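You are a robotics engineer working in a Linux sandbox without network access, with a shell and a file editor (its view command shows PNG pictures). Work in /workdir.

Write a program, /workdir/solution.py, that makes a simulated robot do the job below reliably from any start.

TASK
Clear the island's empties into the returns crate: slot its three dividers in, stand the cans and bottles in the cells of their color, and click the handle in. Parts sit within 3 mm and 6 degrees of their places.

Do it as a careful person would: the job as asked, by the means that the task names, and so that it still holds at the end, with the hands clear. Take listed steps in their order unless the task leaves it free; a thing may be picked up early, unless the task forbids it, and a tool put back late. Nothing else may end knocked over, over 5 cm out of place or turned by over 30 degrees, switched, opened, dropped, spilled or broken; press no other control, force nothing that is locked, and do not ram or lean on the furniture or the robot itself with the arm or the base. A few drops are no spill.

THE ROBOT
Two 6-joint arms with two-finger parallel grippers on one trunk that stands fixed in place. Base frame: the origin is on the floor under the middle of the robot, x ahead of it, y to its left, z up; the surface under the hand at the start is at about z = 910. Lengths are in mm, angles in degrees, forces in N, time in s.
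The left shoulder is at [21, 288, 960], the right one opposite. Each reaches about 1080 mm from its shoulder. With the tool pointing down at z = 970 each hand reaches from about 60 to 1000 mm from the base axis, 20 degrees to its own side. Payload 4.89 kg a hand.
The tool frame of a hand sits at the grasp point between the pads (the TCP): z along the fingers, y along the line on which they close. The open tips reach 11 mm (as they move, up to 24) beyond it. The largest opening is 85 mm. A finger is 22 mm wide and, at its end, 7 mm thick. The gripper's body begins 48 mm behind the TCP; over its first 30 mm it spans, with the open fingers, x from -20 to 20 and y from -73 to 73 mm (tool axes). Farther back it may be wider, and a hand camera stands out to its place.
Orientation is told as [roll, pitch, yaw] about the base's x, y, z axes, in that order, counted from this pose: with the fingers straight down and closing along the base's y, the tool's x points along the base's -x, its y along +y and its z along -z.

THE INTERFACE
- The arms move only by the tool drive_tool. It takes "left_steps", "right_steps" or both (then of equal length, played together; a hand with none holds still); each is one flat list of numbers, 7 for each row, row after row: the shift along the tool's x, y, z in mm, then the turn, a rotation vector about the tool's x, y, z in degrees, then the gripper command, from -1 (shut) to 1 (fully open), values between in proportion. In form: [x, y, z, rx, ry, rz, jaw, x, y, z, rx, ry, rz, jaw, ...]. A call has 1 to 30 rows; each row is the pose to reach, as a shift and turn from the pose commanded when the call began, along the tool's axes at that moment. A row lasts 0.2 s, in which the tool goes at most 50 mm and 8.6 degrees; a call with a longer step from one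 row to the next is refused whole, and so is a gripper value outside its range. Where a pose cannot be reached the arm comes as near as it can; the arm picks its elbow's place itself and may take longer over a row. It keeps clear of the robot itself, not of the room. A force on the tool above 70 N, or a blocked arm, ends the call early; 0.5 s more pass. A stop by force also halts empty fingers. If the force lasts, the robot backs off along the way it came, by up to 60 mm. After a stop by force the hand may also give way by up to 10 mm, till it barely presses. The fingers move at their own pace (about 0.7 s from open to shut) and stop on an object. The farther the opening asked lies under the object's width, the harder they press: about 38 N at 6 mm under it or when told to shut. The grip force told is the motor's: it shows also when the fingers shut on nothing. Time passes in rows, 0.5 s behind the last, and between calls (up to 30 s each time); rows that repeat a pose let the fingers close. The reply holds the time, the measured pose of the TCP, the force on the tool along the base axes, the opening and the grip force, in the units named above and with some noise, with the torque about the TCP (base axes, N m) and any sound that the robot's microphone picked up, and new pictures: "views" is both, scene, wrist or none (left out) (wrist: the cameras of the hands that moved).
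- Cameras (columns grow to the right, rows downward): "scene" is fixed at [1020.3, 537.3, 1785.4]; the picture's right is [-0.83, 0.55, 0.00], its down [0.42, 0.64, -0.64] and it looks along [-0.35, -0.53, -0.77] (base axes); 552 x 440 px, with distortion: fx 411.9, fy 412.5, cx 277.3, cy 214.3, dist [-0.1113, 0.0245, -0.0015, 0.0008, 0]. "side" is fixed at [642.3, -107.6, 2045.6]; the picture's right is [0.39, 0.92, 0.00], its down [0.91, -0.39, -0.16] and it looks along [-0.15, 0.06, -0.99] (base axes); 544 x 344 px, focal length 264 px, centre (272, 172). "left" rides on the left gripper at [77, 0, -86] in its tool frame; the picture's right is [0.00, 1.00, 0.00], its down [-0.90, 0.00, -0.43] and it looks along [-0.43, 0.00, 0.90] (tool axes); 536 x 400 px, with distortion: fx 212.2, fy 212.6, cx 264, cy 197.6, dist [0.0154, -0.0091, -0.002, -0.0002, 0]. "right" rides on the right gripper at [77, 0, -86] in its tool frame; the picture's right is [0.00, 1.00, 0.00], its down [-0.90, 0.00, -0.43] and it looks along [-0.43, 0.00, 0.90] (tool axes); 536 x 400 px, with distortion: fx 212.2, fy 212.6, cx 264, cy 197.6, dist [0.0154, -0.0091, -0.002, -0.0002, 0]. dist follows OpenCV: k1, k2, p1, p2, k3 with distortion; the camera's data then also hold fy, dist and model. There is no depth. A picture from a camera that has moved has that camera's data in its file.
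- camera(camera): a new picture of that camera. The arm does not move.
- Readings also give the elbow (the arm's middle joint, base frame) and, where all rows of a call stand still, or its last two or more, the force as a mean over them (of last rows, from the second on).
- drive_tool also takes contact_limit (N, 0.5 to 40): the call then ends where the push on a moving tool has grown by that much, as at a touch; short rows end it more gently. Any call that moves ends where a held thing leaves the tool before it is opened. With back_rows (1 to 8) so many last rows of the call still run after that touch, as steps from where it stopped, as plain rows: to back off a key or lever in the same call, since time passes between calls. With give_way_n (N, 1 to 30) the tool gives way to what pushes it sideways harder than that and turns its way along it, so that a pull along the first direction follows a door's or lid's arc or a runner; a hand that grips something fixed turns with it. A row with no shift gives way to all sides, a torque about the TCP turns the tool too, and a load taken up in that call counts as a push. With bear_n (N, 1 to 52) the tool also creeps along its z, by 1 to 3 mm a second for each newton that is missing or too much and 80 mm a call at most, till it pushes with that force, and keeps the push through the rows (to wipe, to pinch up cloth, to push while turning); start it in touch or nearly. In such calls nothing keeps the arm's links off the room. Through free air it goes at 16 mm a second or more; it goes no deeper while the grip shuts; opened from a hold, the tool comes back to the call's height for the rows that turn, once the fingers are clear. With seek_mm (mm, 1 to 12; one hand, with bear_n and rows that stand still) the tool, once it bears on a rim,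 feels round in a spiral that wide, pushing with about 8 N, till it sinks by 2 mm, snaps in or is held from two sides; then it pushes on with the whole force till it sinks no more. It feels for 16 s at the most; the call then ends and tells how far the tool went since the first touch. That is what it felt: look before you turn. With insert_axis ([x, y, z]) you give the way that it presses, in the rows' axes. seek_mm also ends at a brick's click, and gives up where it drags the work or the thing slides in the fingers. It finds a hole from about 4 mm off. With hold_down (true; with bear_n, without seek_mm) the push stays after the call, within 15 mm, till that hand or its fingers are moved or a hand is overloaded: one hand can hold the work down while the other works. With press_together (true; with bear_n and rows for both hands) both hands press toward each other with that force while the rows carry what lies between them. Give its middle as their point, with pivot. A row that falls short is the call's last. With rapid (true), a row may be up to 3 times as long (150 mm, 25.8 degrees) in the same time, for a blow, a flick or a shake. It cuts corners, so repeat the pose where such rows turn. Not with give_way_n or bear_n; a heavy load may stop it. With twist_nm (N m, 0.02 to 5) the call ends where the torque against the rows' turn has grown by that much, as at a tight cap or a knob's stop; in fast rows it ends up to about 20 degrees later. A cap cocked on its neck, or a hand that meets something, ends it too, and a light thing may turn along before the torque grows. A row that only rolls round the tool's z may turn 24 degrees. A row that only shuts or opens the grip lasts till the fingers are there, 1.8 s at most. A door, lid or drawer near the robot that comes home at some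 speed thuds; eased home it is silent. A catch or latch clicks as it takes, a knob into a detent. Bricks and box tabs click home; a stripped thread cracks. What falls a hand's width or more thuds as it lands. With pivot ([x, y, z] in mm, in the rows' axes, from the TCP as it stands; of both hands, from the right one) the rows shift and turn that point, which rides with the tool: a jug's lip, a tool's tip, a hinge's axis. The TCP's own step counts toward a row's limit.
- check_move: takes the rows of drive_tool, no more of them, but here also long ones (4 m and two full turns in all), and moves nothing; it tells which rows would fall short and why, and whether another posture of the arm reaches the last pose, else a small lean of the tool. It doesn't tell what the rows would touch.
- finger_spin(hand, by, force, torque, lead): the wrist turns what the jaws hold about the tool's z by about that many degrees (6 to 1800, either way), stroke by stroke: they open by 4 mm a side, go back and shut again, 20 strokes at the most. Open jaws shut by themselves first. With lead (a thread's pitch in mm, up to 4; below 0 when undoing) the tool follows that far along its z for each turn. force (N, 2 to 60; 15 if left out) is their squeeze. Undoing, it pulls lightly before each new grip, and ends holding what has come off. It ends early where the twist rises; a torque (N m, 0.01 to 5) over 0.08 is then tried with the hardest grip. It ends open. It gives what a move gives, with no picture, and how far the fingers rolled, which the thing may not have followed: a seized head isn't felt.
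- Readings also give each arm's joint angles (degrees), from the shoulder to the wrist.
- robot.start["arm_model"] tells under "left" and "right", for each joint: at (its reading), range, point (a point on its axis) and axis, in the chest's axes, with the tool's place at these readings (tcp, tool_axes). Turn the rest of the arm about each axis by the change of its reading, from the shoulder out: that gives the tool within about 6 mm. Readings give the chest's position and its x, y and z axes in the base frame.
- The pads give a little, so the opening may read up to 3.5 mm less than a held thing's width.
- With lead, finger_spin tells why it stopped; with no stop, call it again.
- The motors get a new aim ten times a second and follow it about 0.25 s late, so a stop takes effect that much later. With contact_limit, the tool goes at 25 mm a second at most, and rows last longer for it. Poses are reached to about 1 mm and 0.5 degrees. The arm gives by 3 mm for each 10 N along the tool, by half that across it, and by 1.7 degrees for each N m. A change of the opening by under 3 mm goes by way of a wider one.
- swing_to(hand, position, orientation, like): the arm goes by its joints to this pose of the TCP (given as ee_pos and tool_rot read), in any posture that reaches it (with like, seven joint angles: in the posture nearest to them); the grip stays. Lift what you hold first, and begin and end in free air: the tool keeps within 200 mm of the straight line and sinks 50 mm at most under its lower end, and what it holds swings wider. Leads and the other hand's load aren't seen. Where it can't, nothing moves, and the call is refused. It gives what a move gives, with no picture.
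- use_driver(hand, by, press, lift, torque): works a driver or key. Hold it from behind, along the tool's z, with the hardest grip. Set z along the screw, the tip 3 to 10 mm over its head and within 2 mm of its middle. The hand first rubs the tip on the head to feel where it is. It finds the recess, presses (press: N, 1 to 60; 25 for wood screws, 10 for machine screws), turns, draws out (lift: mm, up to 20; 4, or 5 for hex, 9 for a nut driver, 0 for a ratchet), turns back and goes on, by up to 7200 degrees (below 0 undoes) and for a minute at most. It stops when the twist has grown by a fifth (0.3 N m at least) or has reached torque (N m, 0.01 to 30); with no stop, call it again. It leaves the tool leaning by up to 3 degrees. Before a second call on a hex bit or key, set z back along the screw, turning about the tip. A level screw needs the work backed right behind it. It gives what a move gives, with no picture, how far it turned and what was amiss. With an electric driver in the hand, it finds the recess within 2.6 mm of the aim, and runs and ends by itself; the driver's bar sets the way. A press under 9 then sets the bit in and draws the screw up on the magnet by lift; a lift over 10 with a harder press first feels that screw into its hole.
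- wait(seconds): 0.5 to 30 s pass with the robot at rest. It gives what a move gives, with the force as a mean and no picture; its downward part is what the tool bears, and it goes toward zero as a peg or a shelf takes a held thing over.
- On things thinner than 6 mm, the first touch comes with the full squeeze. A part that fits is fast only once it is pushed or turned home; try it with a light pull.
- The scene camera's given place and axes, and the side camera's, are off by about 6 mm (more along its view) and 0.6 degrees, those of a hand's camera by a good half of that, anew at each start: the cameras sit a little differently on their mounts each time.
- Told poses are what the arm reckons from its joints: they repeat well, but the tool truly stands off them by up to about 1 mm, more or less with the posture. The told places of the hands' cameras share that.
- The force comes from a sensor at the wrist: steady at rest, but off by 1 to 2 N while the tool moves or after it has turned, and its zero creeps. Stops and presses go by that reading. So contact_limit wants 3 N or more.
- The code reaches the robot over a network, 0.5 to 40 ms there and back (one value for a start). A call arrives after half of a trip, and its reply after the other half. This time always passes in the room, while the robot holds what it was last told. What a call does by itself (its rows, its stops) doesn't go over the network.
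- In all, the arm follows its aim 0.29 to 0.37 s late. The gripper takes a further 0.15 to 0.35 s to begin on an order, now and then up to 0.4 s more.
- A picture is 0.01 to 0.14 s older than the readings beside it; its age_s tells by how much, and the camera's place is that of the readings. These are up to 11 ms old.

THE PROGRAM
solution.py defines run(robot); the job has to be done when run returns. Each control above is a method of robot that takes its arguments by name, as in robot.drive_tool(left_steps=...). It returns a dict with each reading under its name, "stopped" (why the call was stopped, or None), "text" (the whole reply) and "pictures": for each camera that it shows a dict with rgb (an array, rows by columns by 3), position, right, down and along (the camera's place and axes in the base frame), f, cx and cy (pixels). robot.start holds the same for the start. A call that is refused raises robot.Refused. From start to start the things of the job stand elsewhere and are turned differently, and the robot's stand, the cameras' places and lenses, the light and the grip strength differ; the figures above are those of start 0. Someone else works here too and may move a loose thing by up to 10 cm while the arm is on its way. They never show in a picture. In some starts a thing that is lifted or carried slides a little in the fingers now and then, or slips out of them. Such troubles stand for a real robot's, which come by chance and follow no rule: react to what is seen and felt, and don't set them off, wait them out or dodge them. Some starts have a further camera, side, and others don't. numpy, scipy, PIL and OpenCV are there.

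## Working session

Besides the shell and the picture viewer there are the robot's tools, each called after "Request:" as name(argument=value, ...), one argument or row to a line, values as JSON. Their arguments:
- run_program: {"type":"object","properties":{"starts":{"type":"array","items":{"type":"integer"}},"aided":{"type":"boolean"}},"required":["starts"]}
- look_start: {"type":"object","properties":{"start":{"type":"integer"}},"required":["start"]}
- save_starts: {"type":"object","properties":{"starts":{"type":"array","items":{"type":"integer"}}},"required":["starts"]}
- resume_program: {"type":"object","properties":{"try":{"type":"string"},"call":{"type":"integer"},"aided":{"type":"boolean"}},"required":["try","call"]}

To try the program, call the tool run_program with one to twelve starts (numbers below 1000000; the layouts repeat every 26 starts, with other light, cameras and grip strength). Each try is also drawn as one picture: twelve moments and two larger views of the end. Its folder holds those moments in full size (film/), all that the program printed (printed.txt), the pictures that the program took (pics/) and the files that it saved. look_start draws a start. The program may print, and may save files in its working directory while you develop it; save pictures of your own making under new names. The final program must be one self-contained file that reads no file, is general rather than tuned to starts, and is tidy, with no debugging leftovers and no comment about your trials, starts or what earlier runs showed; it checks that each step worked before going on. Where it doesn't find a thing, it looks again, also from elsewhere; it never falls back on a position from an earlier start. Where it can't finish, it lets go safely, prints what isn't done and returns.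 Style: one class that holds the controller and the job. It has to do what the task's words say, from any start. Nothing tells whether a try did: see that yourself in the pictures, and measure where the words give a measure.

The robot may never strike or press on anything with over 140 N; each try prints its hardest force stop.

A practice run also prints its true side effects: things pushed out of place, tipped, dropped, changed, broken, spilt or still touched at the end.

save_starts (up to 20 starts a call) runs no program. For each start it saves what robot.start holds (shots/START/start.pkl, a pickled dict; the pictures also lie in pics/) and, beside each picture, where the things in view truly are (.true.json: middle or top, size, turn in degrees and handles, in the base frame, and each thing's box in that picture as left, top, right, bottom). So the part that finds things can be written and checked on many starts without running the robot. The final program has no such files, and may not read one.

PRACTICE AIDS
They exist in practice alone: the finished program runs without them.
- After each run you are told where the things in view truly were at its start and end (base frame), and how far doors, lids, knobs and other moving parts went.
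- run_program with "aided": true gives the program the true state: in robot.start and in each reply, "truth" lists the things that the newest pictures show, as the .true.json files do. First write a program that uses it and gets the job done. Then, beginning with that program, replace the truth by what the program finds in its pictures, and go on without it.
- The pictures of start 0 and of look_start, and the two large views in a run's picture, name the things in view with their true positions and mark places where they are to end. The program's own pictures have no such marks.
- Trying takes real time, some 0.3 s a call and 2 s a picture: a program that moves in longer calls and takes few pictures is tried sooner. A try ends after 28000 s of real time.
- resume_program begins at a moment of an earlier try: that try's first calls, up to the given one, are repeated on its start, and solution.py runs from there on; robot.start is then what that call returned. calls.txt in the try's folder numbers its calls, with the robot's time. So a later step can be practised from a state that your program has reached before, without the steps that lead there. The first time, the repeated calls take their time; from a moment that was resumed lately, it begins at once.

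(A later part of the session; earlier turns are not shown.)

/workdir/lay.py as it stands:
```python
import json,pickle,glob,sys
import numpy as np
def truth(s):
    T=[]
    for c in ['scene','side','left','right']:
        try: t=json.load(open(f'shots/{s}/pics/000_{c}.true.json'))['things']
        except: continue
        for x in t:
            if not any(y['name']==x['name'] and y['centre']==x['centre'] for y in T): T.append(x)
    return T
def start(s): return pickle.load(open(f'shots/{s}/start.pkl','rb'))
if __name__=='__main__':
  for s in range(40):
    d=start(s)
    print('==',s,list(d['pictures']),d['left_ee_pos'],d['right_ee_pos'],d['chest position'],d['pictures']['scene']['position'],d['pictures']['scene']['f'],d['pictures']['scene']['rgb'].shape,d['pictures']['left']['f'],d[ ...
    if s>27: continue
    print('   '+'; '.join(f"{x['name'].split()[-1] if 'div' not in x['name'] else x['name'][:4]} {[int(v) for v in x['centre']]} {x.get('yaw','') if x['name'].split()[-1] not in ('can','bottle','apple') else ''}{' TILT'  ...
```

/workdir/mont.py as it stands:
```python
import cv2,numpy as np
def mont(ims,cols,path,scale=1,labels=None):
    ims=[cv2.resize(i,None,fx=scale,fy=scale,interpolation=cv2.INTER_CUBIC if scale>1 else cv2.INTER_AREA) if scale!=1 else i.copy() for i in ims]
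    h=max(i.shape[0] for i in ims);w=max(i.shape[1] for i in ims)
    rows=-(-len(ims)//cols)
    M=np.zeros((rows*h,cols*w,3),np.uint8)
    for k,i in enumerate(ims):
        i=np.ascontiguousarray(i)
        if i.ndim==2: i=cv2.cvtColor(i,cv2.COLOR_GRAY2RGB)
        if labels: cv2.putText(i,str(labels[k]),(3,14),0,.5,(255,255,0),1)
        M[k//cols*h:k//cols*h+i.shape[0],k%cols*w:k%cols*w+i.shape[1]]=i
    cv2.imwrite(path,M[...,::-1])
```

```bash
cd /workdir && cat fake.py tw.py dv.py; ls runs | tail -30
```

```text
# kinematic offline run of the job's planning in the true world (numbers) or a saved one (strings)
from fake2 import *
import tw
class G(F):
    def __init__(s,n):
        s.n=n; s.T=None; S.CratePacker.__init__(s,S.Record(start=tw.start(int(n)%26),Refused=KeyError)); s.T=dict(s.aim); s.rows=0; s.calls=0; s.log=[]
    def discover(s):
        S.CratePacker.overview(s)
        s.things=tw.world(S,s.n) if type(s.n)==int else [S.make_thing(k,p,so) for k,p,so in pickle.load(open('v/w_%s.pkl'%s.n,'rb'))]
        s.crate=s.of_kind('crate')[0]
if __name__=='__main__':
  for n in eval(sys.argv[1]):
    t0=time.time(); f=G(n); f.run()
    print(n,' '.join(f.log),'sim %.0fs cpu %.0fs'%(f.rows*.2+f.calls*.5,time.time()-t0),flush=True)
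from lay import *
def world(S,s):
    T=truth(s); W=[]; n=0
    for t in T:
        k={'returns crate':'crate','long divider':'long','short divider':'short','handle bar':'handle','empty water bottle':'bottle','soda can':'can'}.get(t['name'])
        c=np.array(t['centre'])
        if k=='can': k='red' if n<2 else 'green'; n+=1
        if k=='crate': c[2]=910
        if k: W.append(S.make_thing(k,S.yawed(t['yaw'],c)))
        if k=='long': W.append(S.make_thing('block',W[-1].pose@S.pose((0,-46,-39))))
        if t['name']=='apple': W.append(S.make_thing('island',S.pose(c-(291,595,34))))
        if t['name']=='apple': W.append(S.make_thing('clutter',S.pose(c),[S.drum(42,-34,60)]))
        if t['name']=='apple': W.append(S.make_thing('clutter',S.pose(c+(180,-595+1100+300,40)),[S.box((0,0,0),(400,300,80))]))
        if t['name']=='chip bag': W.append(S.make_thing('clutter',S.yawed(-14,c),[S.box((0,0,0),(85,110,40)),S.box((0,0,40),(50,60,80))]))
    return W
# dev: load recorded pictures as views
import types,glob,pickle,sys,os,time
import numpy as np,cv2
from mont import mont
np.set_printoptions(suppress=True,precision=2,linewidth=220)
S=types.ModuleType('S'); exec(compile(''.join(open(f).read() for f in sorted(glob.glob('src/[a-e]*.py'))),'all.py','exec'),S.__dict__)
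open('all.py','w').write(''.join(open(f).read() for f in sorted(glob.glob('src/[a-e]*.py'))))
RUNS=[d for d in sorted(glob.glob('runs/00[89]_*')) if os.path.getsize(d+'/pics.pkl')>12e6]
KIND={'returns crate':'crate','long divider':'long','short divider':'short','handle bar':'handle','empty water bottle':'bottle','soda can':'can','slotted block':'block'}
def toolof(P,h):
    T=S.pose(P[h+'_ee_pos']); T[:3,:3]=S.Rotation.from_euler('xyz',P[h+'_tool_rot'],degrees=True).as_matrix(); return T@S.DOWN
def gaps(p): return {h:min(85,max(0,p['now'][h+'_finger_gap'])) for h in S.HANDS}
def load(d,keep=lambda p:True):
    P=pickle.load(open(d+'/pics.pkl','rb')); C={}; V=[]
    for i,p in enumerate(P):
        if not(keep(p) or p['tag']=='survey'): continue
        c=C.setdefault(p['cam'],S.Record(name=p['cam'],mount=np.eye(4),white=None))
        v=S.make_view(c,p,{h:toolof(p['now'],h) for h in S.HANDS},gaps(p)); v.p=p; v.tag=p['tag']; v.i=i; V.append(v)
    for c in C.values(): c.white=S.island_colour([v for v in V if v.camera is c and v.tag=='survey'])
    return V
def truth0(V):
    "things at the start"
    T=max((v.p['truth'] for v in V[:12]),key=len); W=[]; n=0
    for t in T:
        k=KIND.get(t['name']); c=np.array(t['centre'])
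        if k=='can': k='red' if n<2 else 'green'; n+=1
        if k=='crate': c[2]=910
        if k and k!='block': W.append(S.make_thing(k,S.yawed(t['yaw'],c)))
        if k=='long': W.append(S.make_thing('block',W[-1].pose@S.pose((0,-46,-39))))
        if t['name']=='apple': W.append(S.make_thing('apple',S.pose(c),[S.drum(39,-34,34)]))
        if t['name']=='chip bag': W.append(S.make_thing('bag',S.yawed(-14,c),[S.box((0,0,0),(85,110,40))]))
    return W
def show(v,g=.7): return (255*(v.rgb/255)**g).astype('u1')
def calib(V,W):
    c=W[0]; p00=c.pose; U=[v for v in V if v.tag=='cal']; t=[t for t in U[0].p['truth'] if t['name']=='returns crate'][0]
    p0=S.yawed(t['yaw'],(*t['centre'][:2],910)); same=S.apart(p0,p00)[0]<2
    for h in S.HANDS:
        c.pose=p0; U=[v for v in V[4:] if v.camera.name==h and (v.tag=='cal' or same and v.tag=='survey')]
        S.refine(c,U,W,(10,10,0,0,0,4),[U[0].camera],(8,6,4,3,2,1.5)); U[0].camera.off=c.pose[:3,3]-p0[:3,3]
    c.pose=p0
def world(v,W):
    "the job's world at this picture, and the current thing"
    R=[S.make_thing(k,p) if k in S.SOLIDS else None for k,p,s in v.p['world']]
    for t,(k,p,s) in zip(R,v.p['world']):
        if t: t.seat=s
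    return [t for t in R if t and t.kind!='island']+[t for t in W if t.kind in('apple','bag')],R[v.p['cur']]
def vec(T): return np.r_[T[:3,3],S.turn_of(T)]
def over(v,things,W=(),z=3,crop=None,size=None,g=.7):
    im=cv2.resize(show(v,g),None,fx=z,fy=z,interpolation=cv2.INTER_CUBIC); P=[]
    for t in things:
        p=S.project(v,S.apply(t.pose,S.contour(t,v,W)[:,0])); P.append(p)
        for u in ((p+.5)*z-.5).round().astype(int): cv2.circle(im,tuple(map(int,u)),1 if z>1 else 0,(0,255,255),-1)
    if size:
        p=np.concatenate(P); p=p[(S.sample(v.free,p)==1)] if crop is None else S.project(v,np.array([crop],float)); c=((p.min(0)+p.max(0))/2 if len(p) else np.array([268,200]))*z
        im=cv2.getRectSubPix(im,size,(int(c[0])+.5,int(c[1])+.5))
    return im
def load2(d):
    P=pickle.load(open(d+'/pics.pkl','rb')); C={}; V=[]
    for i,p in enumerate(P):
        c=C.setdefault(p['cam'],S.Record(name=p['cam'],mount=np.eye(4),white=None)); c.mount=p['mount']
        v=S.make_view(c,p,{h:toolof(p['now'],h) for h in S.HANDS},gaps(p)); v.p=p; v.tag=p['tag']; v.i=i; V.append(v)
    for c in C.values(): c.white=S.island_colour([v for v in V if v.camera is c and v.tag=='survey'])
    return V
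def crop(v,pt,z=6,size=(640,420),g=.6):
    c=S.project(v,np.array([pt],float))[0]; im=(255*(v.p['rgb']/255)**g).astype('u1')
    M=np.array([[z,0,size[0]/2-z*c[0]],[0,z,size[1]/2-z*c[1]]]); return cv2.warpAffine(im,M,size,flags=cv2.INTER_CUBIC)
def wld(v):
    R=[S.make_thing(k,p) for k,p,s in v.p['world'] if k!='clutter']
    for t,(k,p,s) in zip(R,[w for w in v.p['world'] if w[0]!='clutter']): t.seat=s
    return R
008_start23
008_start42
008_start8
008_start9
009_start10
009_start13
009_start15
009_start2
009_start20
009_start24
009_start34
009_start35
009_start45
009_start48
009_start49
009_start68
010_start0
010_start1
011_start1
011_start10
011_start13
011_start15
011_start19
011_start2
011_start20
011_start22
011_start3
011_start42
011_start48
011_start68
```

View /workdir/start0/pics/000_scene.png

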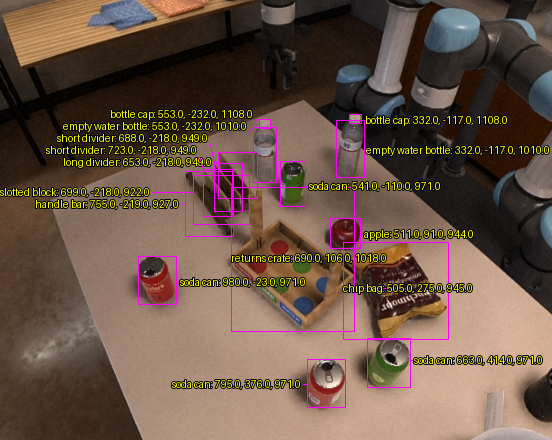

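```bash
cd /workdir && cat fake2.py; ls; ls runs/011_start3; cat runs/011_start3/printed.txt | head -120 | cut -c1-170
```

```text
# offline: real discovery on recorded pictures, then a kinematic run of the planning
from dv import *
np.set_printoptions(suppress=True,precision=0,linewidth=200)
class F(S.CratePacker):
    def __init__(s,d):
        P=pickle.load(open(d+'/pics.pkl','rb')); s.P=[p for p in P if p['tag'] in('survey','cal')]; n=len({p['cam'] for p in s.P}); s.P=s.P[n*(d<'runs/010'):]
        s.T=None; super().__init__(S.Record(start=dict(P[0]['now'],pictures={p['cam']:0 for p in s.P}),Refused=KeyError)); s.T=dict(s.aim); s.rows=0; s.calls=0; s.log=[]
    def mk(s,p): return S.make_view(s.cameras[p['cam']],p,{h:toolof(p['now'],h) for h in S.HANDS},gaps(p))
    def tool(s,h): return s.T[h] if s.T else super().tool(h)
    def gap(s,h): return s.hold.width if s.hold and s.hold.hand==h else s.opening[h]
    def drive(s,h,P,**k):
        s.T[h]=s.aim[h]=P[-1]; s.rows+=len(P); s.calls+=1+len(P)//31
        if S.arm_posture(h,np.array(P))[0].min()<-1: s.log.append('REACH!')
        if s.hold and s.hold.hand==h: s.hold.thing.pose=P[-1]@s.hold.pose
    def snap(s,c): return S.Record(tool=s.T.get(c),camera=s.cameras[c])
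    def overview(s): super().overview(); return [s.mk(p) for p in s.P if p['tag']=='survey']
    def calibrate(s,h,views):
        V=[]
        for k in range(4): V.append(s.look_at(s.crate,[h],330,20,V))
        if '-v' in sys.argv: print(h,[(S.to_state(h,v.tool)) for v in V])
        V=[s.mk(p) for p in s.P if p['tag']=='cal' and p['cam']==h and S.apart(p['world'][0 if p['world'][0][0]=='crate' else 1][1],s.crate.pose)[0]<20]
        S.refine(s.crate,[v for v in views+V if v.camera.name==h],[],S.PLAY['crate'],[s.cameras[h]],(8,6,4,3,2,1.5)); return V
    def holds(s,*a): return True
    def measure(s,t,v): t.views.append(v); return True
    def check_hold(s,v): pass
    def check_crate(s,v): return True
    def click_in(s,h): return True
    def check_seated(s,t,h,g):
        t.seat=g
        if t.kind not in S.ROUND: s.look_at(t,[h],250,35)
    def look_again(s): s.log.append('RECOVER')
    def take(s,p):
        s.log.append(f"{p.thing.kind[:3]}:{p.hand[0]}{round(np.degrees(np.arcsin(p.grip.pose[0,2]))):+d}{'c%d'%p.grip.cant if p.grip.cant else ''}({p.cost:.0f})"+(f"->{p.way[-1][:2,3]-p.way[0][:2,3]}" if p.thing is s.crate else '' if p.goal.seat is not None else f"->{p.goal.pose[:2,3]}"))
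        if "-v" in sys.argv: print(s.log[-1],round(time.process_time()),flush=True)
        super().take(p)
if __name__=='__main__':
  for d in eval(sys.argv[1]):
    t0=time.time(); f=F(d); f.run()
    print(d[5:],' '.join(f.log),'sim %.0fs cpu %.0fs'%(f.rows*.2+f.calls*.5,time.time()-t0),flush=True)
all.py
base.py
dv.py
ed.py
ev.sh
exp3.py
exp4.py
exp5.py
fake.py
fake2.py
lay.py
m1.py
m10.py
m11.py
m12.py
m13.py
m14.py
m15.py
m2.py
m3.py
m4.py
m5.py
m6.py
m7.py
m8.py
m9.py
mk.sh
mont.py
o0.txt
o1.txt
pics
runs
shots
solution.py
src
start0
t1.py
t2.py
t3.py
tw.py
v
vt.py
xl11.npy
xl6.npy
calls.txt
film
film.png
pics
pics.pkl
printed.txt
solution.py
t70 cal left [-3.  -1.7  0.4] [ 0.1 -0.2  0.1] crate off [ 0.3 -0.5  0. ] 0.2 tilt 0 ['0.00 #10', '0.00 #11', '0.00 #12', '0.00 #13']
t108 cal right [-0.2 -4.3  0.4] [ 0.   0.3 -0.2] crate off [1.1 0.7 0. ] 0.3 tilt 0 ['0.00 #14', '0.00 #15', '0.00 #16', '0.00 #17']
t108 stock [('island', 265, -405), ('crate', 741, 169), ('block', 737, -158), ('long', 695, -142), ('short', 727, -154), ('short', 759, -168), ('red', 948, 99), ('red', 8
t146    inspect True 0.60 #18 moved 2.1 long off [ 0.3 -0.4  0. ] 0.4 tilt 0
t146 TAKE long left tilt -10 x 1 cant 0 cost 14 seat 0 cpu 36
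t154    near True 0.57 #19 moved 0.4 long off [ 0.4 -0.   0. ] 0.5 tilt 0
t161    grip 4.9 31.6 True
t178    hover 4.9 31.9 0.51 #20 slid 0.0 long off [ 0.9 -0.   0.4] 0.2 tilt 0
t178    crate True 0.64 #20 moved 1.6 crate off [ 0.  -0.4  0. ] 0.3 tilt 0
t200    crate True 0.67 #21 moved 0.3 crate off [ 0.4 -0.3  0. ] 0.2 tilt 0
t200    DONE 0 mis 0.0 long off [0.3 0.7 0. ] 0.2 tilt 0
t209    inspect True 0.68 #22 moved 1.4 short off [0.1 0.2 0. ] 0.5 tilt 0
t209 TAKE short left tilt -10 x 43 cant 0 cost 25 seat 1 cpu 48
t219    near True 0.73 #23 moved 0.3 short off [-0.   0.5  0. ] 0.5 tilt 0
t225    grip 4.9 32.4 True
t234    hover 4.9 32.2 0.41 #24 slid 0.0 short off [-0.  -0.2 -0. ] -0.0 tilt 8 !!!!
t234    crate True 0.72 #24 moved 0.6 crate off [ 0.3 -0.8  0. ] 0.2 tilt 0
t256    crate True 0.60 #25 moved 0.9 crate off [0.4 0.3 0. ] -0.0 tilt 0
t256    DONE 1 mis 0.0 short off [-0.8  0.1  0. ] -0.0 tilt 0
t268    inspect True 0.71 #26 moved 1.0 short off [1.  1.1 0. ] 0.5 tilt 0
t268 TAKE short right tilt -10 x 43 cant 0 cost 11 seat 0 cpu 54
t278    near True 0.81 #27 moved 0.5 short off [1.  0.6 0. ] 0.5 tilt 0
t285    grip 4.9 31.9 True
t301    hover 4.9 31.9 0.49 #28 slid 0.0 short off [-1.  -0.2 -1. ] 0.0 tilt 8 !!!!
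t301    crate True 0.72 #28 moved 1.4 crate off [1.2 1.5 0. ] 0.0 tilt 0
t320    crate True 0.61 #29 moved 0.2 crate off [1.2 1.6 0. ] -0.1 tilt 0
t320    DONE 0 mis 0.0 short off [ 0.7 -0.6  0. ] -0.1 tilt 0
t333    inspect True 0.65 #30 moved 0.7 green off [0.8 0.  0. ] 0.0 tilt 0
t333 TAKE green left tilt 0 x 0 cant 0 cost 2 seat 0 cpu 63
t339    near True 0.71 #31 moved 0.2 green off [0.7 0.1 0. ] 0.0 tilt 0
t348    grip 64.4 9.0 True
t358    hover 64.4 8.6 0.58 #32 slid 0.0 green off [0.5 0.4 0.9] -0.0 tilt 0
t358    crate True 0.52 #32 moved 1.7 crate off [ 0.6 -0.   0. ] -0.1 tilt 0
t369    crate True 0.54 #33 moved 0.5 crate off [0.1 0.2 0. ] -0.0 tilt 0
t369    DONE 0 mis 0.3 green off [-0.1  0.9  0. ] 0.0 tilt 0
t376    inspect True 0.69 #34 moved 0.8 green off [-0.2  0.1  0. ] 0.0 tilt 0
t376 TAKE green left tilt -15 x 0 cant 0 cost 4 seat 1 cpu 67
t380    near True 0.71 #35 moved 0.3 green off [-0.3  0.4  0. ] 0.0 tilt 0
t390    grip 64.4 9.2 True
t408    hover 64.4 9.4 0.49 #36 slid 0.0 green off [0.9 0.2 0.4] -0.0 tilt 0
t408    crate True 0.63 #36 moved 0.2 crate off [0.4 0.1 0. ] -0.1 tilt 0
t419    crate True 0.64 #37 moved 0.2 crate off [0.2 0.2 0. ] -0.1 tilt 0
t419    DONE 1 mis 1.4 green off [-0.5  0.1  0. ] -0.0 tilt 0
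t430    inspect True 0.78 #38 moved 1.2 red off [0.6 0.2 0. ] 0.0 tilt 0
t430 TAKE red left tilt 15 x 0 cant 0 cost 15 seat 1 cpu 77
t440    near True 0.82 #39 moved 0.3 red off [0.9 0.2 0. ] 0.0 tilt 0
t449    grip 64.8 9.8 True
t462    hover 64.8 9.8 0.52 #40 slid 0.0 red off [ 1.4 -0.   0.6] 0.0 tilt 0
t462    crate True 0.34 #40 moved 0.5 crate off [0.7 0.5 0. ] 0.1 tilt 0
t472    crate True 0.27 #41 moved 0.9 crate off [ 1.  -0.4  0. ] -0.2 tilt 0
t472    DONE 1 mis 0.5 red off [-0.3 -0.5  0. ] -0.0 tilt 0
t488    inspect True 0.78 #42 moved 2.4 red off [ 0.4 -0.2  0. ] 0.0 tilt 0
t488 TAKE red left tilt 30 x 0 cant 0 cost 37 seat 0 cpu 101
t505    near True 0.70 #43 moved 0.1 red off [ 0.4 -0.2  0. ] 0.0 tilt 0
t515    grip 64.0 6.9 True
t521    hover 64.0 7.3 0.55 #44 slid 0.0 red off [0.5 0.1 0. ] 0.0 tilt 0
t521    crate True 0.25 #44 moved 0.2 crate off [ 0.9 -0.3  0. ] -0.1 tilt 0
t532    crate True 0.31 #45 moved 0.7 crate off [0.3 0.1 0. ] -0.0 tilt 0
t532    DONE 0 mis 0.6 red off [-0.7 -0.   0. ] -0.0 tilt 0
t560    inspect True 0.52 #46 moved 2.2 bottle off [0.4 0.5 0. ] 0.0 tilt 0
t560 TAKE bottle left tilt -15 x 2 cant 0 cost 2 seat 0 cpu 151
t596    near True 0.54 #47 moved 0.2 bottle off [0.2 0.6 0. ] 0.0 tilt 0
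t603    grip 30.1 34.5 True
t628    hover 30.1 35.0 0.53 #48 slid 1.4 bottle off [-0.4 -0.3  1.3] -0.0 tilt 0
t628    crate True 0.54 #48 moved 0.3 crate off [0.4 0.3 0. ] -0.2 tilt 0
t639    crate True 0.54 #49 moved 0.2 crate off [0.5 0.2 0. ] -0.2 tilt 0
t639    DONE 0 mis 0.3 bottle off [ 0.7 -0.4  0. ] 0.0 tilt 0
t646    inspect True 0.49 #50 moved 1.4 bottle off [-0.1 -0.5  0. ] 0.0 tilt 0
t646 TAKE bottle left tilt 0 x 0 cant 0 cost 1 seat 1 cpu 168
t654    near True 0.55 #51 moved 0.6 bottle off [0.1 0.1 0. ] 0.0 tilt 0
t661    grip 30.1 34.8 True
t671    hover 30.1 34.6 0.53 #52 slid 0.0 bottle off [-0.3 -0.2  0.2] -0.0 tilt 0
t671    crate True 0.45 #52 moved 0.2 crate off [0.3 0.2 0. ] -0.1 tilt 0
t682    crate True 0.46 #53 moved 0.2 crate off [0.1 0.2 0. ] -0.1 tilt 0
t682    DONE 1 mis 0.3 bottle off [-0.5  0.6  0. ] 0.0 tilt 0
t694    inspect True 0.64 #54 moved 0.9 handle off [2.  2.7 0. ] 0.4 tilt 0 !!!!
t694 TAKE handle right tilt -40 x 13 cant 0 cost 17 seat 0 cpu 171
t703    near True 0.62 #55 moved 2.1 handle off [2.2 0.6 0. ] 0.4 tilt 0
t709    grip 11.9 35.1 True
t716    hover 11.9 35.0 0.46 #56 slid 0.0 handle off [-1.5 -0.2  1.1] 0.1 tilt 0
t716    crate True 0.53 #56 moved 1.3 crate off [0.8 1.3 0. ] -0.3 tilt 0
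t724    r click EVENT None snap   err [-0.6 -1.   6.4] at [ 738.7  155.3 1135.5] F [-0.6, -1.1, 10.7] gap 11.9 34.8
t728    click True [-0.2, -1.6, -3.1]
t751    crate True 0.60 #57 moved 1.7 crate off [1.5 1.4 0. ] -0.1 tilt 0
t751    DONE 0 mis 0.0 handle off [1.5 1.4 0. ] -0.1 tilt 0
The crate is packed.
END t 758.8 cpu 178 
```

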